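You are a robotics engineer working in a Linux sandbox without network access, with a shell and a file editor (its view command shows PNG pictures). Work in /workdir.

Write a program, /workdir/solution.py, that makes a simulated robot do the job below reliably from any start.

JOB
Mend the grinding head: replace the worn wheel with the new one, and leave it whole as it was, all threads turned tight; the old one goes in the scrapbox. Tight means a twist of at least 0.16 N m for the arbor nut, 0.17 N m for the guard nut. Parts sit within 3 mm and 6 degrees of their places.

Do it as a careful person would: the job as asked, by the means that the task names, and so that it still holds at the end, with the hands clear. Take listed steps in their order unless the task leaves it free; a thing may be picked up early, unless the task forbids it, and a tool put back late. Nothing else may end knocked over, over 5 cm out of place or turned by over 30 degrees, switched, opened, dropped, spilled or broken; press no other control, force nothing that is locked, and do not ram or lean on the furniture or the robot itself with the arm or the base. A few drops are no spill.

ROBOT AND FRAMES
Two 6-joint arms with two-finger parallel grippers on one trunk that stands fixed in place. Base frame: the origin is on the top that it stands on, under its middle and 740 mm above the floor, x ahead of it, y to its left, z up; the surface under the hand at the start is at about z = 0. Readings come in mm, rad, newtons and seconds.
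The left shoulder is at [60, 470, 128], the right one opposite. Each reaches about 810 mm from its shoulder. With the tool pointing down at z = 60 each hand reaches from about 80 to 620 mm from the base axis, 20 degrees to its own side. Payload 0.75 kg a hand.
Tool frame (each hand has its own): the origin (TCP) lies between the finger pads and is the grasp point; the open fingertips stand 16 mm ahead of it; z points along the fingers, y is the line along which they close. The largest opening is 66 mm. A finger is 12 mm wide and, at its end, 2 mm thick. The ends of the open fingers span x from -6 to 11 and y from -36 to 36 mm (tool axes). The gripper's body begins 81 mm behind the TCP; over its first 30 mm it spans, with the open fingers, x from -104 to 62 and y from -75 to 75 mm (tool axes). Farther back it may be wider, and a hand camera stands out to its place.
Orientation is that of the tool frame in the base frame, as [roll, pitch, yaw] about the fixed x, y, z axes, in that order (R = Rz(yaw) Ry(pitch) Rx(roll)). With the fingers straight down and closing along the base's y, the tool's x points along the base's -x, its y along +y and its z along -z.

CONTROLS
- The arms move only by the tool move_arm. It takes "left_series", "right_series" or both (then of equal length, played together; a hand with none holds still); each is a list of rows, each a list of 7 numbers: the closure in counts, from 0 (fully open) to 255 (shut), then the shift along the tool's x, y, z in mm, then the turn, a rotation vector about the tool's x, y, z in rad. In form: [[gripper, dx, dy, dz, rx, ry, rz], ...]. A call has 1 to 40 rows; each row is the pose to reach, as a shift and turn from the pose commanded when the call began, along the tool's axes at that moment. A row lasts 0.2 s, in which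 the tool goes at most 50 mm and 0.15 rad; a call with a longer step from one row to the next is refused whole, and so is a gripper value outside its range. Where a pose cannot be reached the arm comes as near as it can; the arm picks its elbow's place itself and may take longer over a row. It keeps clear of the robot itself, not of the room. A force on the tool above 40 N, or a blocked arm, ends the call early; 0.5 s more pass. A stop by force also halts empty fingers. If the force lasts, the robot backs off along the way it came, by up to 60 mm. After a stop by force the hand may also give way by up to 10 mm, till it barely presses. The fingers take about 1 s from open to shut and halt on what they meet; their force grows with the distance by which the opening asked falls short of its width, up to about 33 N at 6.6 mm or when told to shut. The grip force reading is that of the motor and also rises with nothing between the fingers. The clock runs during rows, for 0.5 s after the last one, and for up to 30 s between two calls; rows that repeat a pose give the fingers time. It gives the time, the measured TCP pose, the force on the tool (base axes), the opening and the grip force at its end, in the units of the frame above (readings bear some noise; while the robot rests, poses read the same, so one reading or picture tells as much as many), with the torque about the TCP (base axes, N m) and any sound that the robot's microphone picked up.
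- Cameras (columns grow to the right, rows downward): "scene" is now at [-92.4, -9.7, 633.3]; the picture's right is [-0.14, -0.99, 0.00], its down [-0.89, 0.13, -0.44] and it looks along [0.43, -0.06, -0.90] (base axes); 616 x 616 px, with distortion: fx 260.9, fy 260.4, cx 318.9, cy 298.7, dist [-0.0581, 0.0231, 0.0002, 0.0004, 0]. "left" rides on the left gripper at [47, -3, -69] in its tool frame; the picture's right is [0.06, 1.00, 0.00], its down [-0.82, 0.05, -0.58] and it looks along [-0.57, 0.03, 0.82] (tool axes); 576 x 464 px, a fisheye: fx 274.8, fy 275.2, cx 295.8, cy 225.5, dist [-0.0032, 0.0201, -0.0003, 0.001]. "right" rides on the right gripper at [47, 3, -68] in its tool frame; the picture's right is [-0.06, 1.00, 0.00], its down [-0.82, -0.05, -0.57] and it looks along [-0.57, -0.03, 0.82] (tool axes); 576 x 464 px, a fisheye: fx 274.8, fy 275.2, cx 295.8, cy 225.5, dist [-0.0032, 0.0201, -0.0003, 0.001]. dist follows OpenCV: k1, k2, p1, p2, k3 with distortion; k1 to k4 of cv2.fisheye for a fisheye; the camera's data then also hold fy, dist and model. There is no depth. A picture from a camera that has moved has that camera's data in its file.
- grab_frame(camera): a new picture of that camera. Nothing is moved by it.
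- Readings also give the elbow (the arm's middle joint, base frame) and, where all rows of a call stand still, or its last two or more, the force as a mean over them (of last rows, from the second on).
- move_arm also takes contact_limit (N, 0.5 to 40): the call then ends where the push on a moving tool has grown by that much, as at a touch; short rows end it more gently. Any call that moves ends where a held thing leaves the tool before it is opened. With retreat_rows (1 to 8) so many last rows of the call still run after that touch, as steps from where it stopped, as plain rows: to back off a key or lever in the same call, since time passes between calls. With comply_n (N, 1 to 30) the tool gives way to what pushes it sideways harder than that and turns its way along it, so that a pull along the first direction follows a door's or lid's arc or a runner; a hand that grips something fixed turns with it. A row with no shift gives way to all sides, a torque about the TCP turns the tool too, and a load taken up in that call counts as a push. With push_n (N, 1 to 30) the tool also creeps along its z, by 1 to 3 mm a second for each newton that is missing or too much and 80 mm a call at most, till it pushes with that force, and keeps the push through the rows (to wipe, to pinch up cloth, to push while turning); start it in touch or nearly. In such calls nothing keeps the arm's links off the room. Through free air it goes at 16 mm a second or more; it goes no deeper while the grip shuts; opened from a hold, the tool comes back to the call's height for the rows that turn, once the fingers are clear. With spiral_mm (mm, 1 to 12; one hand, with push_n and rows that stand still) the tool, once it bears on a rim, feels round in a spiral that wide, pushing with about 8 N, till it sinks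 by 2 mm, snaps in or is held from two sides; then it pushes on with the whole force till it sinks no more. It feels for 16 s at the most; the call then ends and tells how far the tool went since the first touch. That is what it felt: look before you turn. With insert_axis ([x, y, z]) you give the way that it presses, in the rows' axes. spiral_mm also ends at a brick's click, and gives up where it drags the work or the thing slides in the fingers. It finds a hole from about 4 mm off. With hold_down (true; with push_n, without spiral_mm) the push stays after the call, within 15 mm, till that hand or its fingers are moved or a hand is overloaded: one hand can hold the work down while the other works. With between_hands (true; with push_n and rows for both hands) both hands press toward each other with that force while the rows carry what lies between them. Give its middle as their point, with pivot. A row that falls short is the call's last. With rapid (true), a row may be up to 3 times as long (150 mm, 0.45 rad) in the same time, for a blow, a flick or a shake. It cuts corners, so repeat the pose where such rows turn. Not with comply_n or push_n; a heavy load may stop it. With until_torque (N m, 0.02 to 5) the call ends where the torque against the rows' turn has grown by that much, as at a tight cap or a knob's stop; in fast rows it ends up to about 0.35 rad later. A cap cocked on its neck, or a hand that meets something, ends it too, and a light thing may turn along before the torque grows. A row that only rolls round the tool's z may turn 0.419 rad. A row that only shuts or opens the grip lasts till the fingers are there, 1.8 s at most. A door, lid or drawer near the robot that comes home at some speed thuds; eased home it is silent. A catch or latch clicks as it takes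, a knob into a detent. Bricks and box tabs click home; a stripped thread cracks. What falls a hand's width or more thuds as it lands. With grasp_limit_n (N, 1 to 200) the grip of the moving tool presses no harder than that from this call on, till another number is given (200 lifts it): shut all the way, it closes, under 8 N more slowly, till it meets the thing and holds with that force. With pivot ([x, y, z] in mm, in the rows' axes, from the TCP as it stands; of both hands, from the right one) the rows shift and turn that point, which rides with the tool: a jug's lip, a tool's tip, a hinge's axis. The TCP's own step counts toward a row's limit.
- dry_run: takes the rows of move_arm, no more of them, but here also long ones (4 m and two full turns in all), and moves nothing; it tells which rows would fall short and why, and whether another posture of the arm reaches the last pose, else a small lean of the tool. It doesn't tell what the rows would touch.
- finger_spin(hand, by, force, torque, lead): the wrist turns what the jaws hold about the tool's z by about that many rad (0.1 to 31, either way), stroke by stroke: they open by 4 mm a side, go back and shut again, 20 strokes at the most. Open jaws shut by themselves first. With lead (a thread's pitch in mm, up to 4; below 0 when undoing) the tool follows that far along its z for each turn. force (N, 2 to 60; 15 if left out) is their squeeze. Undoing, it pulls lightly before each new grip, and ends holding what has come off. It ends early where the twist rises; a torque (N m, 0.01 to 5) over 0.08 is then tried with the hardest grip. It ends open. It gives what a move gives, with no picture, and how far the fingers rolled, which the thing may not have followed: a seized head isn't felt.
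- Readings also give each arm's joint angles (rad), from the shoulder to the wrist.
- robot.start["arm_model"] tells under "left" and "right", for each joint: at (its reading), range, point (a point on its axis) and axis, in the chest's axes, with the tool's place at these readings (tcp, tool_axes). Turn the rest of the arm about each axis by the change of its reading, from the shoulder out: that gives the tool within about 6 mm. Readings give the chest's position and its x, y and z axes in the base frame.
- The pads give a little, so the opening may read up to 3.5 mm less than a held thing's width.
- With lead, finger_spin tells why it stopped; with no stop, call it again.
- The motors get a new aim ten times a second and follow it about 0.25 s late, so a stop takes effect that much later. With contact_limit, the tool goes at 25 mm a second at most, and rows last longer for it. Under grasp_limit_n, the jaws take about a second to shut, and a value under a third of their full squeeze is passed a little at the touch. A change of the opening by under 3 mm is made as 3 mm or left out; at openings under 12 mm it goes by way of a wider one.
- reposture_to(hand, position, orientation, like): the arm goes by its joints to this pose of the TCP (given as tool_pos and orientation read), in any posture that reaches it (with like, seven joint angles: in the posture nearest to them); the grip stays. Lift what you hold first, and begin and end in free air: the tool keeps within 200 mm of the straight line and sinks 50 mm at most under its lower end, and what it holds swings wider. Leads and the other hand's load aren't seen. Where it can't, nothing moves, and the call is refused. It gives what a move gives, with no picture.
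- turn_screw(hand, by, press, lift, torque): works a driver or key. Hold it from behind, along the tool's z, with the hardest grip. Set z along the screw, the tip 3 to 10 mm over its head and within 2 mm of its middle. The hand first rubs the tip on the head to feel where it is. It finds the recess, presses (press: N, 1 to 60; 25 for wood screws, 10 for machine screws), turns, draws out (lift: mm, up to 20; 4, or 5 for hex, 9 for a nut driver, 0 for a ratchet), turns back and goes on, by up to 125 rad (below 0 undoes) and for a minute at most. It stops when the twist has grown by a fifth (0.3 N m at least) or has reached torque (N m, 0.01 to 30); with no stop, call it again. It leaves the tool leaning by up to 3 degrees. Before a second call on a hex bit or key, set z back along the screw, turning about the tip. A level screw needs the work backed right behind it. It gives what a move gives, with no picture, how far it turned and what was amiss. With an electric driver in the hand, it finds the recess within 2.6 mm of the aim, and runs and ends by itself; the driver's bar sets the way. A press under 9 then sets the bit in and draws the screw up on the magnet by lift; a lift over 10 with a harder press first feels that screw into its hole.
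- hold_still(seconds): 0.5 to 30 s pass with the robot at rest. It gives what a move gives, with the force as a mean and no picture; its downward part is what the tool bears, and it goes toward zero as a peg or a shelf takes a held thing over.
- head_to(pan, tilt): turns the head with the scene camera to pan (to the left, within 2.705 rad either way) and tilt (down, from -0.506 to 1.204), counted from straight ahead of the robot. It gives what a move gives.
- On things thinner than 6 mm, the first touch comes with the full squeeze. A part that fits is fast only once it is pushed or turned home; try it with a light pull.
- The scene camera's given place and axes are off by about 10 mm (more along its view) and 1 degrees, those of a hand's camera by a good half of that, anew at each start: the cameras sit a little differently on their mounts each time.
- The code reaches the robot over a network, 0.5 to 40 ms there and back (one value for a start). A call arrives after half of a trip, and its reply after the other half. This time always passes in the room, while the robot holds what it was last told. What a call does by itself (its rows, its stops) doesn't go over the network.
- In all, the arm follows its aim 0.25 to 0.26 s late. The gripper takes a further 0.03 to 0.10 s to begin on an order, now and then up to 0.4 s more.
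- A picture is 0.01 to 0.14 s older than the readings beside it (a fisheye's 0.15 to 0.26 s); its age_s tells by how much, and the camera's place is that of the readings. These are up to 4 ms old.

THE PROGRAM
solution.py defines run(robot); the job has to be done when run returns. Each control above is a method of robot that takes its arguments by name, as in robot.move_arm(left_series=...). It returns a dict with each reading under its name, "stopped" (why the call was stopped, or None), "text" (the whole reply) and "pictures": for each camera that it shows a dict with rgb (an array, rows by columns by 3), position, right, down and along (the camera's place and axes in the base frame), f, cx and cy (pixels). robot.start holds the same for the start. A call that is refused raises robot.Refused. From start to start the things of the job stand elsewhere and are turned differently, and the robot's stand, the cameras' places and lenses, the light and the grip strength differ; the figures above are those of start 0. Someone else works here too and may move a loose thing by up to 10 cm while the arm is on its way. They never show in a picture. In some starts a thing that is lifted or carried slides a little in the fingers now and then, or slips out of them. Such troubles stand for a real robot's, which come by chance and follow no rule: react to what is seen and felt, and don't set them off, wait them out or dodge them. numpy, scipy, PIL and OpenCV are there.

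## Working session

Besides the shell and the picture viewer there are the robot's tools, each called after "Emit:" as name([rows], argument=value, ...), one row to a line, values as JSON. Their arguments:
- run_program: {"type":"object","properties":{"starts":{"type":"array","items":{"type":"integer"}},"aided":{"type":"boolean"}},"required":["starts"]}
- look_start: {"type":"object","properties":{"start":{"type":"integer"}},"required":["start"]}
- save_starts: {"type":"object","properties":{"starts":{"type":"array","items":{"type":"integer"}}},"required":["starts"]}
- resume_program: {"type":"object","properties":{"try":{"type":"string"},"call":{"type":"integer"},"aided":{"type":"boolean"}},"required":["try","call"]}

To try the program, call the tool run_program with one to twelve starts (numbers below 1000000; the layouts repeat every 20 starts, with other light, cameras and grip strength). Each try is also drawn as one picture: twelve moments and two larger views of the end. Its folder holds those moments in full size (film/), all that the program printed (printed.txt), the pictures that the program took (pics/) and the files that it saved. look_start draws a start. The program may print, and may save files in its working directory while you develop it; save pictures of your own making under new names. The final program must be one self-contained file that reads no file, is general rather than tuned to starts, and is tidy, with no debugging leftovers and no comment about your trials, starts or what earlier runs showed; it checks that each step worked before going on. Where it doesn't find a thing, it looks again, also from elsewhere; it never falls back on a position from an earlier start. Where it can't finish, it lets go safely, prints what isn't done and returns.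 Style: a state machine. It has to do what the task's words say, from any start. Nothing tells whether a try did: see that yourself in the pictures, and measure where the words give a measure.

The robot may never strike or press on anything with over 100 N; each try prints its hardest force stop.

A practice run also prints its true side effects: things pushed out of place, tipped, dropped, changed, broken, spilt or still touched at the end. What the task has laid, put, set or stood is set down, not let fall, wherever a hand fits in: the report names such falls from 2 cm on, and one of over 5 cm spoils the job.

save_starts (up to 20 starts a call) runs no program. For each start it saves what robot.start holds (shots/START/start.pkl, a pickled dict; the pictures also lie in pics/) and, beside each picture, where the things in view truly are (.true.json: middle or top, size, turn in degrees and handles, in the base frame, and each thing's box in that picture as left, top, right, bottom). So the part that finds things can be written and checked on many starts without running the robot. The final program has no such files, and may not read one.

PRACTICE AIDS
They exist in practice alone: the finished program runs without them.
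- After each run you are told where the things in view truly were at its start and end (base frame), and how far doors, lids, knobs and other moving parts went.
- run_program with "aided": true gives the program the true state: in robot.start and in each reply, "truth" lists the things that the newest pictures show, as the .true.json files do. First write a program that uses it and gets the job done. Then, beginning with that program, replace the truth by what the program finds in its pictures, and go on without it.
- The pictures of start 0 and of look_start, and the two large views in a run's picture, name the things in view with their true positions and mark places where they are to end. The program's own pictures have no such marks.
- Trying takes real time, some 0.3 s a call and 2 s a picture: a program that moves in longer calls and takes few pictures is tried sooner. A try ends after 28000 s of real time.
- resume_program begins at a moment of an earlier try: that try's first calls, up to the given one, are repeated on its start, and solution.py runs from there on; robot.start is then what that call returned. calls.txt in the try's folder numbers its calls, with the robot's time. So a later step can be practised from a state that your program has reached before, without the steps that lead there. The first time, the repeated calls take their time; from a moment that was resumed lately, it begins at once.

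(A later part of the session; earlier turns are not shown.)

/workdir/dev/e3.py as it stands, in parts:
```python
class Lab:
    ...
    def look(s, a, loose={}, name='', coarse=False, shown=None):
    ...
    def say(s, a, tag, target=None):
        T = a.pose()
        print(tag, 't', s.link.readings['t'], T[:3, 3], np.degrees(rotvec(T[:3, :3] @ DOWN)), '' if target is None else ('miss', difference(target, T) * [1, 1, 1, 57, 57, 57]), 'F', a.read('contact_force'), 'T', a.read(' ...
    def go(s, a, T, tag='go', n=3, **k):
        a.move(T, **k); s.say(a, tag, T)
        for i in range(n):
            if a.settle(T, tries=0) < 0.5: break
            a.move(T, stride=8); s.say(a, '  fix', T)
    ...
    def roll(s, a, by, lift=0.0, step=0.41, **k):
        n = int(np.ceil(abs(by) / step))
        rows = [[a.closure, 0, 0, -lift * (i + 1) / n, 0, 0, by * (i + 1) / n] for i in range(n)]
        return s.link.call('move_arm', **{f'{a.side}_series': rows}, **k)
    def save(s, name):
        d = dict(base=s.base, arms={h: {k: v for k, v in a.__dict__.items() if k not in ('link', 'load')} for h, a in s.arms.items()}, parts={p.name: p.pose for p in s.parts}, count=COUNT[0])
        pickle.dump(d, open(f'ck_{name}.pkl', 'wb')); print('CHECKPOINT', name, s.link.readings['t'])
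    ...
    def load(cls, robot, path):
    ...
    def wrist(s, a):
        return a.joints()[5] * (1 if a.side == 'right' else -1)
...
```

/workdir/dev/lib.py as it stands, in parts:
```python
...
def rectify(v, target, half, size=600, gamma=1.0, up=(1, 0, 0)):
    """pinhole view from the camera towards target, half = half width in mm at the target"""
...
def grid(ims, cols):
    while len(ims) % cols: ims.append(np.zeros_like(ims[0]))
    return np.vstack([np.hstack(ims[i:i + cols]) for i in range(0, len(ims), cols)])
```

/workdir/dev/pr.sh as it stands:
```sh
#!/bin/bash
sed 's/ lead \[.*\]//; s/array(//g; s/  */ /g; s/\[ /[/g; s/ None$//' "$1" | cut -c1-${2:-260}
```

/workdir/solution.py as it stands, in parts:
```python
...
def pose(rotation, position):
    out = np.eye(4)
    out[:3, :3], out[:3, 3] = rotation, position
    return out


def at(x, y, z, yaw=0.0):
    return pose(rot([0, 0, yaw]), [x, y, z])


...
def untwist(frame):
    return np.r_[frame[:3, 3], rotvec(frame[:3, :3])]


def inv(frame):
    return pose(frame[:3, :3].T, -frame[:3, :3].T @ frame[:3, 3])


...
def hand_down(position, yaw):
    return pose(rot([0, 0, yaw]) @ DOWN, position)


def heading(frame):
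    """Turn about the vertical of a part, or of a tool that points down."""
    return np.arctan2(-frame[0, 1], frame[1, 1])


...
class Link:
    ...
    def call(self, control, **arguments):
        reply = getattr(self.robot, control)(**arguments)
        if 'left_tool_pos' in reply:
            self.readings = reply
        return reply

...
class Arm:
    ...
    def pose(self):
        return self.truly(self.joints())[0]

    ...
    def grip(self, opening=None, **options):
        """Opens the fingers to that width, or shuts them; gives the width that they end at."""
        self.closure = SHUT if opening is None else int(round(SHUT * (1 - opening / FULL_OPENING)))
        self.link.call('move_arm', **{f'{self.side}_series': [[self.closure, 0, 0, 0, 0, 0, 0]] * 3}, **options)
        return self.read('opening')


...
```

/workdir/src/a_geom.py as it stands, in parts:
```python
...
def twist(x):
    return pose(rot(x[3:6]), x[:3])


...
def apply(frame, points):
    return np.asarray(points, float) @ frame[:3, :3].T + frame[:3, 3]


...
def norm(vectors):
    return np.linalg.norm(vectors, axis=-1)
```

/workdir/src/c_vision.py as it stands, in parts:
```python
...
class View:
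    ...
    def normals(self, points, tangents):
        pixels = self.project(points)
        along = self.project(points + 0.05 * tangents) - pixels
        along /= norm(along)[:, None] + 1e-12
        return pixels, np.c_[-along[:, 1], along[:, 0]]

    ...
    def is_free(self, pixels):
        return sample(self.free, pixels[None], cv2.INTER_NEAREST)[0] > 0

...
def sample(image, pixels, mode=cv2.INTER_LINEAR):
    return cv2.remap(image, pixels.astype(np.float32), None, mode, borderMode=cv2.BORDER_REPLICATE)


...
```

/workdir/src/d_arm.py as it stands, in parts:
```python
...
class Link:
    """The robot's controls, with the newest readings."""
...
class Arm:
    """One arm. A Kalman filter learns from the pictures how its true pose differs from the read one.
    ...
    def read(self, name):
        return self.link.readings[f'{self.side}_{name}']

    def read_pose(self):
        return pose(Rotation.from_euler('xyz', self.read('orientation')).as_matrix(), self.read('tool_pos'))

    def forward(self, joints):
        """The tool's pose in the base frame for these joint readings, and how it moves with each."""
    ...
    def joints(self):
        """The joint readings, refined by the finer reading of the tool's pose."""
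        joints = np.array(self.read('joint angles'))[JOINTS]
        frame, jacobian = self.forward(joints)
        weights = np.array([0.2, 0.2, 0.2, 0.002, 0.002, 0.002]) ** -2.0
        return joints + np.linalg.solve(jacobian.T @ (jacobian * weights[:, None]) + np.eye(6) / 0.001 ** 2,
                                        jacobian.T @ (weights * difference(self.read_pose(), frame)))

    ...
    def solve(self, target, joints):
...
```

View /workdir/view/m.png

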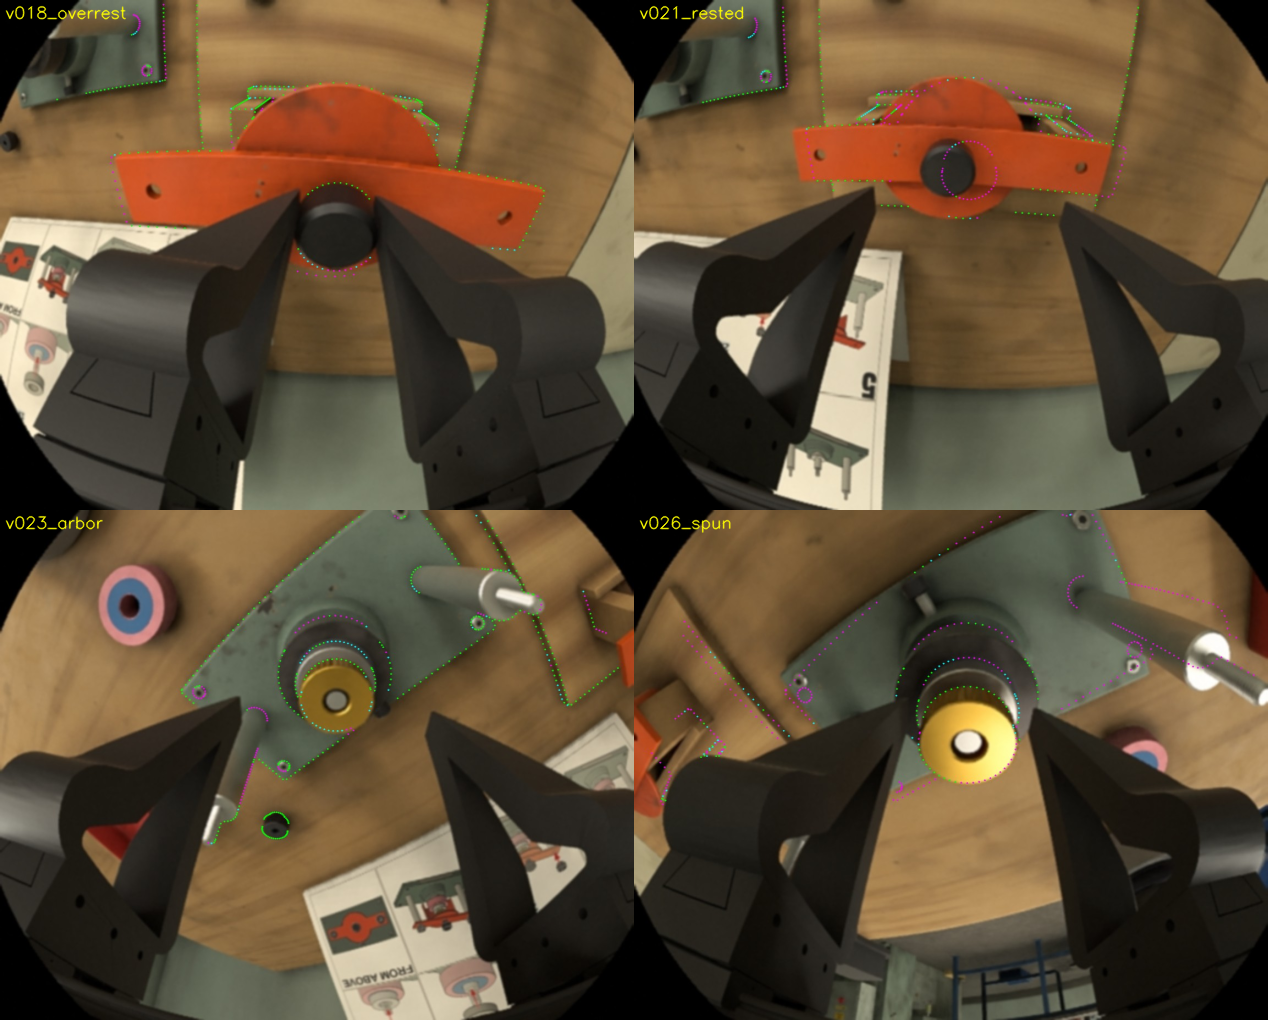

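```bash
cd /workdir && tail -2 runs/008_start0/calls.txt; cat > dev/x5.py <<'EOF'
def park(s, a, part, place, grip, opening, name):
    s.go(a, hand_down([0, 0, 150], heading(a.pose())), n=0, stride=5); s.link.call('hold_still', seconds=0.5); s.parts.remove(part); s.look(a, name=name + '_up')
    s.go(a, hand_down([*place[:2], 160], 0), n=0)
    s.go(a, hand_down([*place[:2], place[2] + grip + 15], 0), n=0)
    s.go(a, hand_down([*place[:2], place[2] + grip], 0), n=1, stride=4)
    a.grip(opening); s.go(a, hand_down([*place[:2], 60], 0), n=0); part.pose = at(*place); s.parts.append(part); s.look(a, {part: [3, 3, .1, .01, .01, .01]}, name=name + '_put')
    s.go(a, hand_down([*place[:2], 160], 0), n=0)
def around(s, a, z, name):
    for x, y, yaw in ((0, 0, 0), (-40, 10, 0.2), (-10, 20, -1.2), (0, 20, 1.2)):
        s.go(a, hand_down([x, y, z], yaw), n=0); s.link.call('hold_still', seconds=0.5); s.look(a, name=name, shown=[s.head])
def main(robot):
    s = Lab.load(robot, '/workdir/runs/008_start0/ck_spun.pkl'); L, R = s.arms['left'], s.arms['right']
    s.guard.pose = at(91, 236, 74)
    for i in range(4):
        s.roll(L, -2.7 - s.wrist(L), 1.2); s.say(L, 'rolled')
        L.grip(42); s.roll(L, 5.4); s.link.call('hold_still', seconds=0.5); s.look(L, {s.an: [1, 1, 5, .01, .01, .01]}, name='spun'); L.grip()
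    s.roll(L, -2.7, 0.6)
    s.save('free')
    park(s, L, s.an, [-30, 250, 10], 18.5, 44, 'an')
    around(s, L, 150, 'flange')
    L.grip(52); s.go(L, hand_down([0, 0, 130], -0.8), n=0); s.go(L, hand_down([0, 0, 82], -0.8), n=3, stride=6); s.look(L, name='flange'); L.grip(); s.say(L, 'shut')
    park(s, L, s.fl, [-30, 305, 10], 18, 52, 'fl')
    around(s, L, 150, 'wheel')
    L.grip(66); s.go(L, hand_down([0, 0, 130], -0.8), n=0); s.go(L, hand_down([0, 0, 66], -0.8), n=3, stride=6); s.look(L, name='wheel'); L.grip(); s.say(L, 'shut')
    park(s, L, s.ww, [-110, 150, 0], 21, 66, 'ww')
    around(s, L, 150, 'bare')
    s.go(L, hand_down([0, 0, 115], -0.8), n=0); s.look(L, name='bare')
    s.save('bare')
EOF
cat src/[a-d]_*.py dev/dbg.py dev/e3.py dev/x5.py > solution.py
```

```text
190 313.3 s grab_frame
191 315.1 s move_arm
```

Emit:
resume_program(try="008_start0", call=191, aided=true)

```text
start 0: the program ran to its end; ended at 505 s after 112 calls; force stops 0; side effects: none; picture: runs/009_start0/film.png
truly, at the start (base frame, mm): wheel guard middle [255.0, 65.0, 90.0], turned -90.0 degrees; new wheel middle [133.0, -8.0, 10.0], turned 102.0 degrees; guard nut middle [255.0, 139.0, 118.0], turned -90.0 degrees; guard nut middle [255.0, -9.0, 118.0], turned -90.0 degrees; worn wheel middle [255.0, 65.0, 55.0], turned -90.0 degrees; scrapbox top [221.0, -203.0, 4.0], turned -104.0 degrees; guard rest middle [341.0, 315.0, 42.0], turned -90.0 degrees; guard board middle [305.0, 315.0, 9.0], turned -90.0 degrees; scrapbox middle [221.0, -203.0, 18.0], turned -104.0 degrees; wheel change leaflet middle [560.0, 46.0, 133.0], turned -91.0 degrees
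truly, at the end (base frame, mm): wheel guard middle [346.0, 300.0, 59.0], turned -91.0 degrees; new wheel middle [133.0, -8.0, 10.0], turned 102.0 degrees; outer flange middle [227.0, 370.0, 16.0], turned -45.0 degrees; arbor nut middle [224.0, 318.0, 18.0], turned 71.0 degrees; guard nut middle [234.0, 254.0, 19.0], turned 121.0 degrees; guard nut middle [345.0, -84.0, 9.0], turned -6.0 degrees; worn wheel middle [147.0, 215.0, 10.0], turned -42.0 degrees; scrapbox top [221.0, -203.0, 4.0], turned -104.0 degrees; scrapbox middle [221.0, -203.0, 18.0], turned -104.0 degrees; guard rest middle [342.0, 308.0, 42.0], turned -91.0 degrees; guard board middle [304.0, 314.0, 9.0], turned -91.0 degrees; wheel change leaflet middle [560.0, 46.0, 133.0], turned -91.0 degrees
  ] ('miss', array([ 0.15, -0.57, -0.29, -0.15, -0.12, -0.  ])) F [0.5, -0.7, 1.1] T [0.1, -0.02, -0.01] open 54.9 33.0 lead [-1. 16.  9. -2. -4.  4.] None
  fix t 476.1 [-110.24  150.42   20.22] [ 0.15  0.14 -0.01] ('miss', array([ 0.24, -0.42,  0.78, -0.15, -0.13,  0.01])) F [0.1, -0.3, 1.5] T [0.11, 0.02, -0.08] open 54.9 32.7 lead [ 2. 13.  9. -2. -4.  4.] None
go t 478.6 [-109.02  149.29   65.14] [-0.61 -0.21  0.35] ('miss', array([-0.98,  0.71, -5.14,  0.6 ,  0.21, -0.35])) F [1.1, -0.8, -2.3] T [-0.07, -0.04, -0.01] open 65.9 0.0 lead [ 0. -1. -5.  2. -4. -4.] None
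 look 49 ww_put left shift [ 0.23 -0.81  0.96  0.03 -0.07 -0.12] {'head': '57/133', 'guard': '50/88', 'nl': '10/52', 'ww': '54/61'} {'ww': array([-108.45,  149.88,    0.04,    0.  ,   -0.14,    0.  ])}
go t 480.4 [-108.88  149.36  163.3 ] [-0.33 -0.33 -0.06] ('miss', array([-1.12,  0.64, -3.3 ,  0.33,  0.32,  0.06])) F [0.1, -0.4, -1.0] T [-0.13, -0.07, -0.01] open 65.9 0.0 lead [  2. -12.  -2.   1.  -0.  -3.] None
go t 482.9 [  0.6   -1.65 150.05] [0.06 0.06 0.28] ('miss', array([-0.6 ,  1.65, -0.05, -0.06, -0.06, -0.27])) F [-1.9, 3.2, -1.1] T [-0.07, 0.0, 0.02] open 65.9 0.0 lead [-2.  9.  2.  2. -1. -4.] None
 look 50 bare left shift [-0.09 -0.2  -0.33 -0.11 -0.03  0.05] {'head': '215/329'} {}
go t 485.3 [-40.22   9.94 147.48] [ 0.34  0.11 11.27] ('miss', array([ 0.22,  0.06,  2.52, -0.32, -0.14,  0.19])) F [2.1, -4.2, 0.7] T [0.1, -0.01, -0.03] open 65.9 0.0 lead [  2. -16.   9.   2.  -4.   4.] None
 look 51 bare left shift [-0.01  0.12  0.06  0.04  0.05 -0.03] {'head': '184/290'} {}
go t 490.5 [ -8.36  19.57 152.54] [ -0.16  -0.09 -68.77] ('miss', array([-1.64,  0.43, -2.54,  0.17, -0.01,  0.01])) F [-2.2, 2.7, -0.9] T [-0.06, -0.05, 0.03] open 65.9 0.1 lead [ 1. 16.  0.  1. -2.  0.] None
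 look 52 bare left shift [-0.04 -0.04 -0.37  0.02  0.03 -0.05] {'head': '238/347'} {}
go t 498.1 [  3.57  18.78 153.49] [-0.67 -0.17 68.71] ('miss', array([-3.57,  1.22, -3.49,  0.43,  0.48,  0.04])) F [-0.3, 1.3, 1.0] T [0.06, 0.06, -0.02] open 65.9 0.1 lead [ 2. 16.  3.  2. -4.  4.] None
 look 53 bare left shift [ 0.28 -0.02 -0.05  0.01 -0.13  0.02] {'head': '164/261'} {}
go t 504.8 [  3.17  -2.79 119.66] [ -0.54  -0.88 -45.85] ('miss', array([-3.17,  2.79, -4.66,  0.81,  0.59,  0.02])) F [-0.1, 0.6, 1.1] T [0.08, 0.03, 0.01] open 65.9 0.0 lead [ 2. 16.  3.  1. -1. -2.] None
 look 54 bare left shift [ 0.12  0.15 -0.11  0.04 -0.05 -0.03] {'head': '179/304', 'nr': '46/46'} {}
CHECKPOINT bare 504.8
```

```bash
cd /workdir && dev/pr.sh runs/009_start0/printed.txt 250 | grep -E "rolled|spun|shut|STOP|_put|_up" ; ls runs/009_start0/*.jpg | xargs -n1 basename | tr '\n' ' '
cat > dev/t1.py <<'EOF'
from lib import *
ims = []
for n, tgt, half in (('038_flange', [0,0,70], 45), ('039_flange', [0,0,70], 45), ('045_wheel', [0,0,65], 45), ('051_bare', [0,0,60], 45), ('054_bare', [0,0,60], 45), ('051_bare', [0,74,110], 25)):
    v = load(f'runs/009_start0/v{n}.pkl'); im, proj, ray = rectify(v, tgt, half, 400, 0.7, up=(0,0,1)); ims.append(im)
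cv2.imwrite('view/m.png', grid(ims, 3))
EOF
python3 dev/t1.py
```

```text
rolled t 318.5 [0.09 1.67 98.72] [0.14 -0.33 87.65] F [-0.2, 2.0, 0.2] T [0.0, -0.23, -0.06] open 28.5 33.5
 look 30 spun left shift [0.01 -0.14 -0.25 -0.12 0.09 -0.01] {'head': '122/191', 'guard': '2/6', 'an': '36/52', 'fl': '11/37', 'ww': '18/31'} {'an': [1.21, -0.7 , 84.75, -0.11, 0. , 0. ])}
rolled t 328.9 [-0.2 1.14 100.56] [0.16 -0.23 88.14] F [-0.9, 2.3, 2.3] T [-0.06, -0.09, -0.02] open 28.5 32.8
 look 31 spun left shift [0.05 -0.09 -0.08 -0.02 0.03 -0.03] {'head': '120/198', 'guard': '2/6', 'an': '37/52', 'fl': '10/37', 'ww': '21/33'} {'an': [1.07, -0.81, 86.07, -0.08, -0.05, 0. ])}
rolled t 339.4 [0.02 0.81 102.02] [0.05 -0.16 87.65] F [0.3, 1.8, 0.5] T [-0.04, -0.31, -0.06] open 29.0 32.6
 look 32 spun left shift [0.06 -0.04 -0.05 -0.02 0.01 -0.02] {'head': '128/197', 'guard': '1/7', 'an': '36/51', 'fl': '12/37', 'ww': '15/35'} {'an': [1.19, -0.86, 87.36, -0.11, -0.07, 0. ])}
rolled t 349.7 [-0.4 0.93 102.88] [0.18 -0.08 88.52] F [-0.6, 0.5, -0.5] T [-0.11, -0.05, 0.03] open 29.0 33.3
 look 33 spun left shift [0.08 -0.15 0.05 -0.01 0.01 -0.01] {'head': '124/198', 'guard': '1/7', 'an': '35/50', 'fl': '12/38', 'ww': '16/35'} {'an': [0.8 , -0.82, 87.51, -0.12, -0.1 , 0. ])}
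 look 34 an_up left shift [-0.16 0. -0.09 0.08 -0.03 0.1 ] {'head': '116/171', 'nr': '45/45', 'fl': '30/62', 'ww': '20/50'} {}
 look 35 an_put left shift [-0.42 -0.33 1.29 0.05 0.08 -0.12] {'head': '44/91', 'guard': '40/98', 'nl': '7/29', 'an': '30/50'} {'an': [-30.5 , 251.57, 10. , 0.03, -0.03, 0. ])}
shut t 408.1 [-1.42 1.39 81.07] [0.24 0.24 -45.82] F [1.0, -3.8, 1.7] T [0.03, 0.05, 0.01] open 33.9 32.8
 look 41 fl_up left shift [0.1 0.02 -0.03 -0.02 0.01 0.04] {'head': '147/213', 'guard': '0/14', 'nr': '31/31', 'ww': '19/53'} {}
 look 42 fl_put left shift [-0.28 1.03 -0.08 0.1 0.03 -0.08] {'head': '1/19', 'guard': '23/62', 'nl': '12/50', 'an': '22/36', 'fl': '55/63'} {'fl': [-27.73, 304.27, 9.98, 0.02, 0.05, -0. ])}
shut t 463.6 [-0.86 1.62 64.25] [0.18 0.36 -46.09] F [1.3, -3.0, 1.2] T [-0.08, -0.07, 0.03] open 54.9 33.2
 look 48 ww_up left shift [0.15 -0.19 -0.21 -0.04 -0.01 0.03] {'head': '142/277', 'guard': '14/15', 'nr': '32/45'} {}
 look 49 ww_put left shift [0.23 -0.81 0.96 0.03 -0.07 -0.12] {'head': '57/133', 'guard': '50/88', 'nl': '10/52', 'ww': '54/61'} {'ww': [-108.45, 149.88, 0.04, 0. , -0.14, 0. ])}
v030_spun.jpg v031_spun.jpg v032_spun.jpg v033_spun.jpg v034_an_up.jpg v035_an_put.jpg v036_flange.jpg v037_flange.jpg v038_flange.jpg v039_flange.jpg v040_flange.jpg v041_fl_up.jpg v042_fl_put.jpg v043_wheel.jpg v044_wheel.jpg v045_wheel.jpg v046_wheel.jpg v047_wheel.jpg v048_ww_up.jpg v049_ww_put.jpg v050_bare.jpg v051_bare.jpg v052_bare.jpg v053_bare.jpg v054_bare.jpg 
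```

View /workdir/view/m.png

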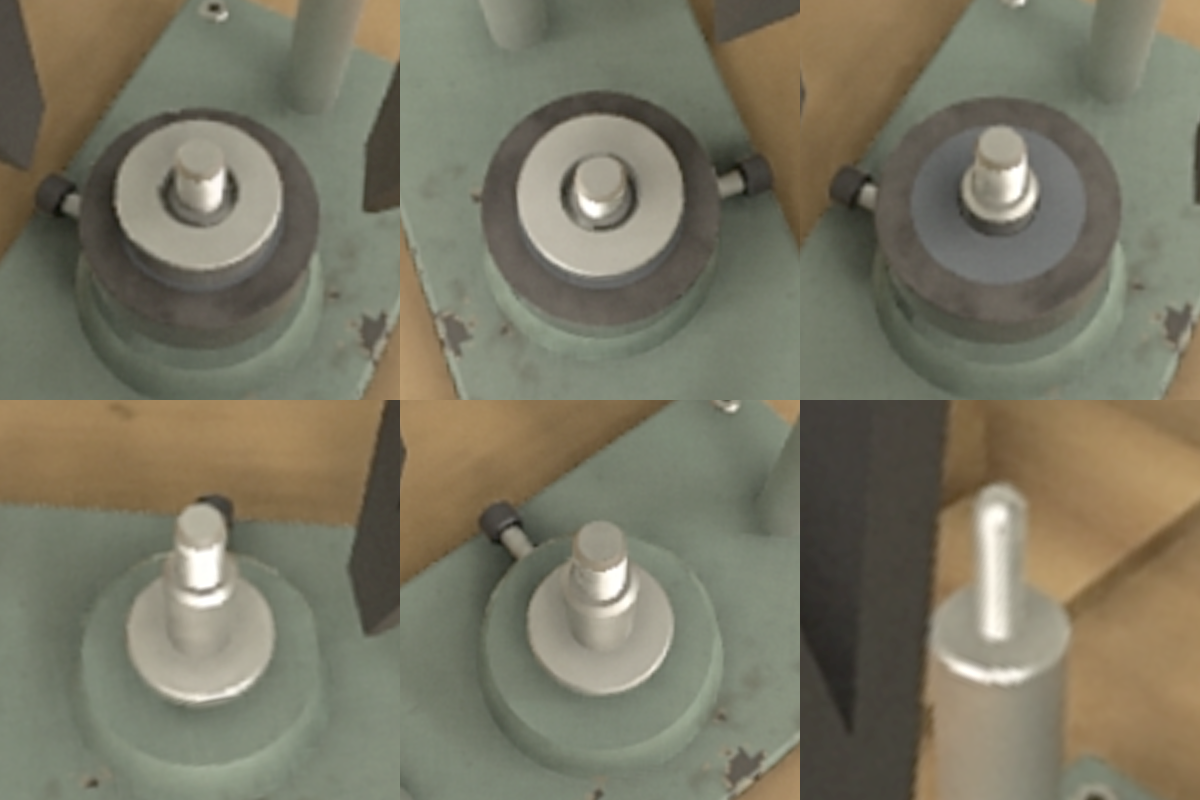

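```bash
cd /workdir && cat > dev/fr2.py <<'EOF'
from lib import *
import matplotlib; matplotlib.use('Agg'); import matplotlib.pyplot as plt
class Rb: pass
log, start = pickle.load(open('runs/007_start0/log.pkl', 'rb'))
for r in ('008', '009'): log += pickle.load(open(f'runs/{r}_start0/log.pkl', 'rb'))[0]
rb = Rb(); rb.start = start; link = Link(rb)
fig, ax = plt.subplots(4, 6, figsize=(18, 11))
for si, side in enumerate(('left', 'right')):
    link.readings = start; a = Arm(link, side, np.eye(4)); C = a.read_pose(); qc = q0 = a.joints(); rows = []
    for control, args, reply in log:
        if control != 'move_arm' or f'{side}_series' not in args: continue
        C0 = C
        for row in args[f'{side}_series']:
            C = C0 @ twist(np.array(row[1:])); qc = a.solve(C, qc)
        link.readings = reply; q = a.joints(); T, J = a.forward(q)
        tau = J.T @ np.r_[np.array(a.read('contact_force')) / 1000, a.read('torque')]
        rows.append(np.r_[qc - q, q - q0, tau, J[2, 1:3], a.read('gripper_force')]); q0 = q
    rows = np.array(rows); free = rows[:, 20] < 100
    for j in range(6):
        c = np.where(rows[:, 6 + j] > 0.004, 'r', np.where(rows[:, 6 + j] < -0.004, 'b', 'g'))
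        ax[2 * si, j].scatter(rows[:, 12 + j], rows[:, j] * 1000, c=c, s=8); ax[2 * si, j].set_title(f'{side} j{j} lead vs tau')
        ax[2 * si + 1, j].scatter(rows[:, 18 + (j == 2)], rows[:, j] * 1000, c=c, s=8); ax[2 * si + 1, j].set_title('vs lever')
plt.tight_layout(); plt.savefig('view/m.png', dpi=70)
EOF
python3 dev/fr2.py
```

```text
Traceback (most recent call last):
  File "/workdir/dev/fr2.py", line 2, in <module>
    import matplotlib; matplotlib.use('Agg'); import matplotlib.pyplot as plt
    ^^^^^^^^^^^^^^^^^
ModuleNotFoundError: No module named 'matplotlib'
```

```bash
cd /workdir && cat >> dev/lib.py <<'EOF'
def scatter(x, y, c, title, w=250, h=200):
    im = np.full((h, w, 3), 255, np.uint8); x = np.asarray(x); y = np.asarray(y)
    x0, x1 = np.percentile(x, [1, 99]); y0, y1 = np.percentile(y, [1, 99]); dx, dy = (x1 - x0) * .1 + 1e-9, (y1 - y0) * .1 + 1e-9; x0 -= dx; x1 += dx; y0 -= dy; y1 += dy
    for a, b, k in zip(x, y, c): cv2.circle(im, (int((a - x0) / (x1 - x0) * w), int(h - (b - y0) / (y1 - y0) * h)), 2, {'r': (0, 0, 255), 'b': (255, 0, 0), 'g': (0, 170, 0)}[k], -1)
    for t, p in ((title, (60, 12)), (f'{y1:.1f}', (2, 12)), (f'{y0:.1f}', (2, h - 16)), (f'{x0:.2f}', (25, h - 3)), (f'{x1:.2f}', (w - 55, h - 3))): cv2.putText(im, t, p, 0, 0.4, (0, 0, 0), 1, cv2.LINE_AA)
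    im[-1] = im[:, -1] = 0
    return im
EOF
python3 - <<'EOF'
s=open('/workdir/dev/fr2.py').read()
s=s.replace("import matplotlib; matplotlib.use('Agg'); import matplotlib.pyplot as plt\n","").replace("fig, ax = plt.subplots(4, 6, figsize=(18, 11))","ims = []")
s=s[:s.index("    for j in range(6):")]+"""    cs = [np.where(rows[:, 6 + j] > 0.004, 'r', np.where(rows[:, 6 + j] < -0.004, 'b', 'g')) for j in range(6)]
    ims += [scatter(rows[:, 12 + j], rows[:, j] * 1000, cs[j], f'{side} j{j} vs tau') for j in range(6)]
    ims += [scatter(rows[:, 18 + (j == 2)], rows[:, j] * 1000, cs[j], f'vs lever') for j in range(6)]
cv2.imwrite('view/m.png', grid(ims, 6))
"""
open('/workdir/dev/fr2.py','w').write(s)
EOF
python3 dev/fr2.py
```

```text
(no output)
```

View /workdir/view/m.png

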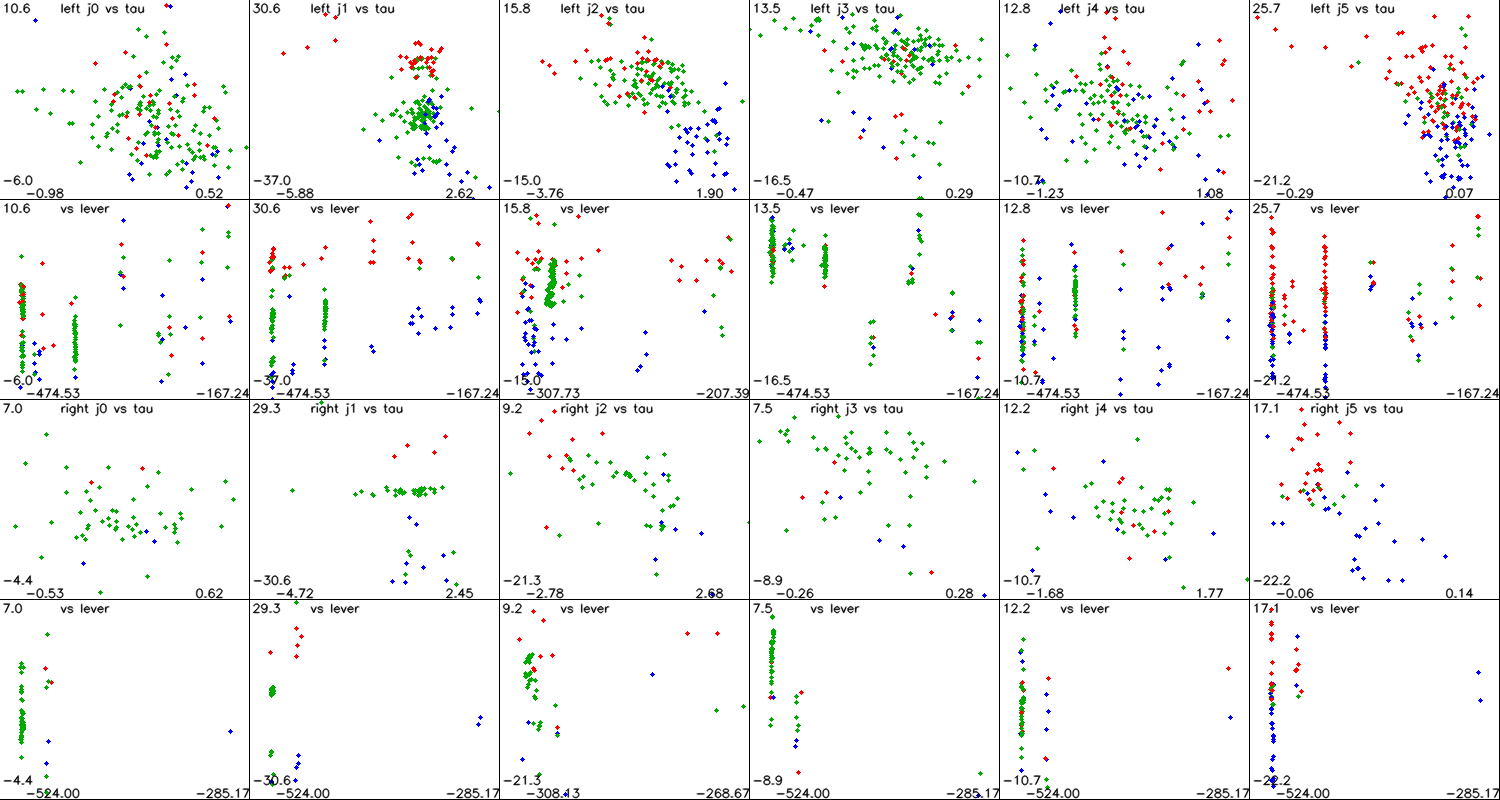

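```bash
cd /workdir && cat > dev/x6.py <<'EOF'
def run(robot):
    link = Link(robot); out = []
    for side, pts in (('left', [(255, 65, 170), (250, 280, 170)]), ('right', [(255, -9, 170), (250, -250, 170)])):
        a = Arm(link, side, np.eye(4))
        if side == 'left': link.call('reposture_to', hand='right', position=[250, -300, 250], orientation=[np.pi, 0, np.pi])
        for p in pts:
            link.call('reposture_to', hand=side, position=list(p), orientation=[np.pi, 0, np.pi])
            C = hand_down(p, 0); q0 = a.solve(C, a.joints()); amp = np.array([.012, .045, .025, .012, .016, .016]); rows = []
            for u in np.r_[np.linspace(0, 1, 6)[1:], np.linspace(1, -1, 17)[1:], np.linspace(-1, 1, 17)[1:], 0]:
                qc = q0 + amp * u; T = a.forward(qc)[0]
                link.call('move_arm', **{f'{side}_series': [[0, *untwist(inv(C) @ T).tolist()]]}); C = T
                q = a.joints(); J = a.forward(q)[1]
                tau = J.T @ np.r_[np.array(a.read('contact_force')) / 1000, 0, 0, 0] + J.T @ np.r_[0, 0, 0, a.read('torque')]
                rows.append(np.r_[qc - q0, q - q0, tau])
            out.append((side, p, np.array(rows)))
    pickle.dump(out, open('hyst.pkl', 'wb'))
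EOF
cat src/[a-d]_*.py dev/dbg.py dev/x6.py > solution.py
```

```text
(no output)
```

Emit:
run_program(starts=[0,7], aided=true)

```text
start 0: the program ran to its end; ended at 117 s after 157 calls; force stops 0; side effects: none; picture: runs/010_start0/film.png
truly, at the start (base frame, mm): wheel guard middle [255.0, 65.0, 90.0], turned -90.0 degrees; new wheel middle [133.0, -8.0, 10.0], turned 102.0 degrees; guard nut middle [255.0, 139.0, 118.0], turned -90.0 degrees; guard nut middle [255.0, -9.0, 118.0], turned -90.0 degrees; worn wheel middle [255.0, 65.0, 55.0], turned -90.0 degrees; scrapbox top [221.0, -203.0, 4.0], turned -104.0 degrees; guard rest middle [341.0, 315.0, 42.0], turned -90.0 degrees; guard board middle [305.0, 315.0, 9.0], turned -90.0 degrees; scrapbox middle [221.0, -203.0, 18.0], turned -104.0 degrees; wheel change leaflet middle [560.0, 46.0, 133.0], turned -91.0 degrees
truly, at the end (base frame, mm): wheel guard middle [255.0, 65.0, 90.0], turned -90.0 degrees; new wheel middle [133.0, -8.0, 10.0], turned 102.0 degrees; guard nut middle [255.0, 139.0, 118.0], turned -90.0 degrees; guard nut middle [255.0, -9.0, 118.0], turned -90.0 degrees; worn wheel middle [255.0, 65.0, 55.0], turned -90.0 degrees; scrapbox top [221.0, -203.0, 4.0], turned -104.0 degrees; guard rest middle [341.0, 315.0, 42.0], turned -90.0 degrees; scrapbox middle [221.0, -203.0, 18.0], turned -104.0 degrees; guard board middle [305.0, 315.0, 9.0], turned -90.0 degrees; wheel change leaflet middle [560.0, 46.0, 133.0], turned -91.0 degrees

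start 7: the program ran to its end; ended at 119 s after 157 calls; force stops 0; side effects: none; picture: runs/010_start7/film.png
truly, at the start (base frame, mm): wheel guard middle [255.0, 65.0, 90.0], turned -90.0 degrees; new wheel middle [351.0, -86.0, 10.0], turned -91.0 degrees; guard nut middle [255.0, 139.0, 118.0], turned -90.0 degrees; guard nut middle [255.0, -9.0, 118.0], turned -90.0 degrees; worn wheel middle [255.0, 65.0, 55.0], turned -90.0 degrees; scrapbox top [199.0, -155.0, 4.0], turned -125.0 degrees; guard rest middle [341.0, 315.0, 42.0], turned -90.0 degrees; scrapbox middle [199.0, -155.0, 18.0], turned -125.0 degrees; guard board middle [305.0, 315.0, 9.0], turned -90.0 degrees; wheel change leaflet middle [537.0, -57.0, 133.0], turned -83.0 degrees
truly, at the end (base frame, mm): wheel guard middle [255.0, 65.0, 90.0], turned -90.0 degrees; new wheel middle [351.0, -86.0, 10.0], turned -91.0 degrees; guard nut middle [255.0, 139.0, 118.0], turned -90.0 degrees; guard nut middle [255.0, -9.0, 118.0], turned -90.0 degrees; worn wheel middle [255.0, 65.0, 55.0], turned -90.0 degrees; scrapbox top [199.0, -155.0, 4.0], turned -125.0 degrees; guard rest middle [341.0, 315.0, 42.0], turned -90.0 degrees; guard board middle [305.0, 315.0, 9.0], turned -90.0 degrees; scrapbox middle [199.0, -155.0, 18.0], turned -125.0 degrees; wheel change leaflet middle [537.0, -57.0, 133.0], turned -83.0 degrees
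```

```bash
cd /workdir && cat > dev/t1.py <<'EOF'
from lib import *
ims = []
for st in (0, 7):
    out = pickle.load(open(f'runs/010_start{st}/hyst.pkl', 'rb'))
    for side, p, r in out:
        print(st, side, p)
        for name, sl in (('up', np.r_[31:37]), ('down', np.r_[15:21])):
            print('   ', name, 'lead', (r[sl, :6] - r[sl, 6:12]).mean(0) * 1000, 'sd', (r[sl, :6] - r[sl, 6:12]).std(0) * 1000, 'tau', r[sl, 12:].mean(0))
        if p[0] == 255:
            c = ['g'] * 5 + ['b'] * 16 + ['r'] * 16 + ['g']
            ims += [scatter(r[:, j] * 1000, r[:, 6 + j] * 1000, c, f'{side} q{j} vs qc', 230, 180) for j in (0, 1, 2, 4)]
            ims += [scatter((r[:, j] - r[:, 6 + j]) * 1000, r[:, 12 + j], c, f'tau{j} vs lead', 230, 180) for j in (1, 2)]
cv2.imwrite('view/m.png', grid(ims, 6))
EOF
python3 dev/t1.py
```

```text
0 left (255, 65, 170)
    up lead [ 2.41 -1.46 -5.08  0.65  5.05  2.98] sd [0.47 1.39 0.98 1.24 1.72 2.38] tau [-0.05 -0.33 -0.16 -0.01  0.02 -0.  ]
    down lead [ -1.36 -40.86 -13.86  -0.42  -2.77  -1.02] sd [0.49 1.13 1.25 0.59 1.17 0.98] tau [-0.2   0.75  0.37 -0.08 -0.04  0.02]
0 left (250, 280, 170)
    up lead [-0.85  0.93  0.44  1.24  4.05  0.72] sd [1.28 2.56 2.01 1.38 2.12 2.05] tau [-0.07 -0.38 -0.44 -0.06 -0.1   0.01]
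    down lead [ -4.33 -25.24 -13.29   0.35  -3.05  -6.16] sd [0.9  1.59 1.88 0.97 1.04 1.73] tau [-0.    0.58  0.41  0.03 -0.07  0.02]
0 right (255, -9, 170)
    up lead [ 1.41 -4.61 -4.67  2.39  6.37  2.77] sd [0.79 2.64 4.8  1.91 2.73 2.22] tau [-0.15 -0.37 -0.03 -0.07  0.13 -0.01]
    down lead [ -1.89 -43.54 -12.14  -2.48  -0.01  -1.95] sd [0.42 3.27 3.17 1.12 2.61 2.94] tau [ 0.16  0.6   0.05  0.09 -0.28  0.01]
0 right (250, -250, 170)
    up lead [ 0.54  3.12 -2.13  4.3   5.64  2.55] sd [1.19 2.11 2.22 1.3  1.71 1.99] tau [ 0.04 -0.44 -0.65 -0.02 -0.24 -0.02]
    down lead [ -0.63 -27.   -11.15  -2.62  -2.52  -1.87] sd [0.97 2.5  2.51 0.58 1.62 1.61] tau [-0.02  0.51  0.37  0.02 -0.05  0.01]
7 left (255, 65, 170)
    up lead [ 3.26  0.39 -4.34  1.81  3.11  6.26] sd [0.69 2.11 1.44 1.21 2.16 0.83] tau [-0.24 -0.67 -0.64 -0.12 -0.14 -0.  ]
    down lead [ -2.16 -42.02 -14.39  -2.17  -3.51  -2.8 ] sd [0.7  1.95 1.62 2.26 3.07 0.98] tau [ 0.01  0.77  0.31  0.03 -0.08  0.01]
7 left (250, 280, 170)
    up lead [-0.51  1.42  2.98  2.57  2.55 -0.62] sd [0.96 1.02 1.04 1.52 1.31 1.41] tau [-0.16 -0.39 -0.55 -0.11 -0.17 -0.  ]
    down lead [ -2.32 -26.87 -13.57  -1.71  -4.57  -5.51] sd [1.2  2.07 1.25 1.16 1.13 1.83] tau [-0.04  0.6   0.47 -0.01 -0.05  0.01]
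7 right (255, -9, 170)
    up lead [ 1.76 -4.95 -2.46  2.25  3.76  2.57] sd [0.65 1.31 2.52 1.57 1.78 1.78] tau [-0.08 -0.53 -0.27 -0.05  0.03 -0.01]
    down lead [ -2.16 -45.89  -9.98  -0.64  -0.44  -2.13] sd [0.49 2.91 2.37 0.83 2.53 3.08] tau [ 0.15  0.78  0.11  0.07 -0.32  0.  ]
7 right (250, -250, 170)
    up lead [ 2.23  4.21 -1.06  1.41  4.91  2.82] sd [0.67 0.69 1.   0.34 1.   2.05] tau [ 0.01 -0.39 -0.53 -0.02 -0.16 -0.01]
    down lead [ -1.92 -27.44 -12.68  -1.32  -2.42  -0.4 ] sd [0.73 1.51 1.09 1.44 1.71 1.25] tau [ 0.    0.54  0.38  0.01 -0.07  0.01]
```

View /workdir/view/m.png

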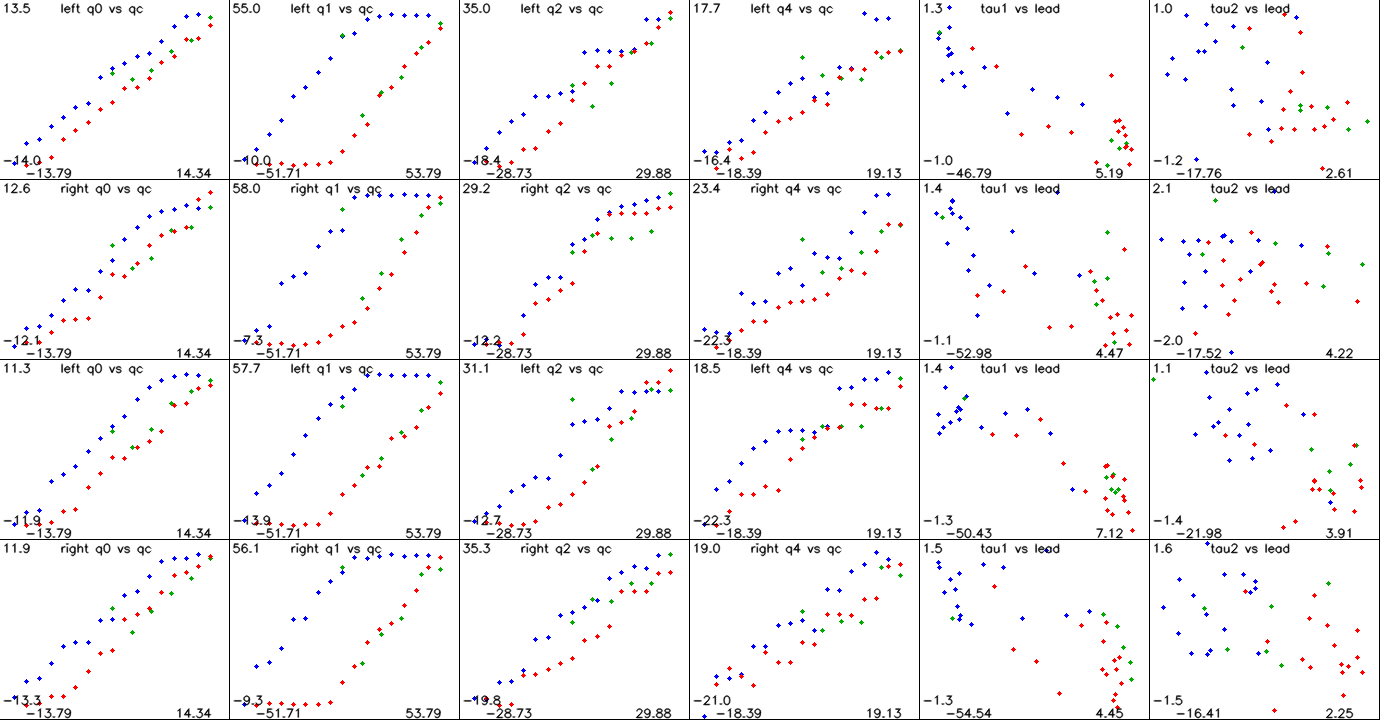

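```bash
cd /workdir && cat > dev/circ.py <<'EOF'
from lib import *
from scipy.ndimage import maximum_filter
def score(views, c, rs, zs):
    S = np.zeros((len(zs), len(rs))); ang = np.linspace(0, 2 * np.pi, 48, endpoint=False)
    for v in views:
        sh = np.log(v.image + 10); gx, gy = cv2.Sobel(sh, -1, 1, 0) / 8, cv2.Sobel(sh, -1, 0, 1) / 8
        for i, z in enumerate(zs):
            P = np.stack(np.broadcast_arrays(c[0] + rs[:, None] * np.cos(ang), c[1] + rs[:, None] * np.sin(ang), z), -1).reshape(-1, 3)
            T = np.tile(np.c_[-np.sin(ang), np.cos(ang), 0 * ang], (len(rs), 1))
            px, n = v.normals(apply(inv(v.camera), P), T @ v.camera[:3, :3])
            g = sample(gx, px[None])[0] * n[:, :1] + sample(gy, px[None])[0] * n[:, 1:]
            S[i] += (np.minimum(norm(g), 0.25) * v.is_free(px)).reshape(len(rs), -1).mean(1)
    return S / len(views)
def peaks(name, files, c, rmax, z0, z1, n=7):
    views = [load(f) for f in files]; rs = np.arange(1.5, rmax, 0.1); zs = np.arange(z0, z1, 0.25)
    S = score(views, c, rs, zs); m = (S == maximum_filter(S, (13, 15)))
    idx = sorted(zip(*np.nonzero(m)), key=lambda ij: -S[ij])[:n]
    print(name, ' '.join(f'(r{rs[j]:.1f} z{zs[i]:.1f} {S[i, j] * 100:.0f})' for i, j in idx))
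if __name__ == '__main__':
    g = lambda r, *n: [f for k in n for f in glob.glob(f'runs/{r}/v{k:03d}_*.pkl')]
    peaks('arbor', g('008_start0', 22, 23, 24), (0, 0), 31, 55, 100)
    peaks('flange', g('009_start0', *range(36, 41)), (0, 0), 31, 40, 100, 9)
    peaks('wheel', g('009_start0', *range(43, 48)), (0, 0), 31, 40, 100, 9)
    peaks('bare', g('009_start0', *range(50, 55)), (0, 0), 38, 10, 100, 10)
    for y in (74, -74): peaks('post', g('009_start0', *range(36, 41), *range(43, 48), *range(50, 55)), (0, y), 12, 95, 132, 5)
EOF
python3 dev/circ.py
cat > dev/t1.py <<'EOF'
from lib import *
ims = []
for n, tgt, half in (('009_start0/v034_an_up', None, 30), ('009_start0/v035_an_put', [-30,251,18], 30), ('009_start0/v041_fl_up', None, 30), ('009_start0/v042_fl_put', [-28,304,16], 30), ('009_start0/v048_ww_up', None, 40), ('009_start0/v049_ww_put', [-108,150,10], 40), ('009_start0/v049_ww_put', [-30,251,18], 30), ('009_start0/v042_fl_put', [-30,251,18], 30)):
    v = load(f'runs/{n}.pkl')
    if tgt is None: tgt = apply(v.camera @ inv(v.d['mount']), [0, 0, 8])
    im, proj, ray = rectify(v, tgt, half, 300, 0.7, up=(0,0,1)); ims.append(im)
cv2.imwrite('view/m.png', grid(ims, 4))
EOF
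python3 dev/t1.py
```

```text
arbor (r4.0 z91.2 25) (r4.1 z91.2 25) (r3.8 z91.5 25) (r3.9 z91.5 25) (r4.0 z91.5 25) (r4.1 z91.5 25) (r4.2 z91.5 25)
flange (r18.0 z74.8 24) (r18.1 z74.8 24) (r17.9 z75.0 24) (r18.0 z75.0 24) (r8.5 z74.5 19) (r5.8 z74.8 18) (r27.5 z65.2 16) (r5.0 z89.5 13) (r1.8 z62.0 13)
wheel (r8.2 z71.2 21) (r5.1 z89.5 20) (r5.0 z74.2 15) (r1.8 z61.8 14) (r1.9 z57.8 14) (r19.6 z65.2 14) (r27.4 z65.2 13) (r3.5 z68.5 13) (r4.6 z65.5 13)
bare (r17.9 z44.8 22) (r4.8 z89.5 17) (r4.8 z74.5 15) (r3.5 z68.5 13) (r1.5 z55.8 13) (r1.7 z58.8 13) (r1.5 z63.2 12) (r6.4 z73.2 12) (r2.8 z62.0 12) (r8.1 z72.2 11)
post (r9.1 z104.8 13) (r2.1 z104.8 12) (r2.2 z126.8 12) (r3.3 z121.8 10) (r1.9 z95.0 9)
post (r9.1 z104.8 11) (r3.4 z124.8 8) (r3.4 z106.0 6) (r1.6 z95.2 6) (r1.5 z103.8 6)
```

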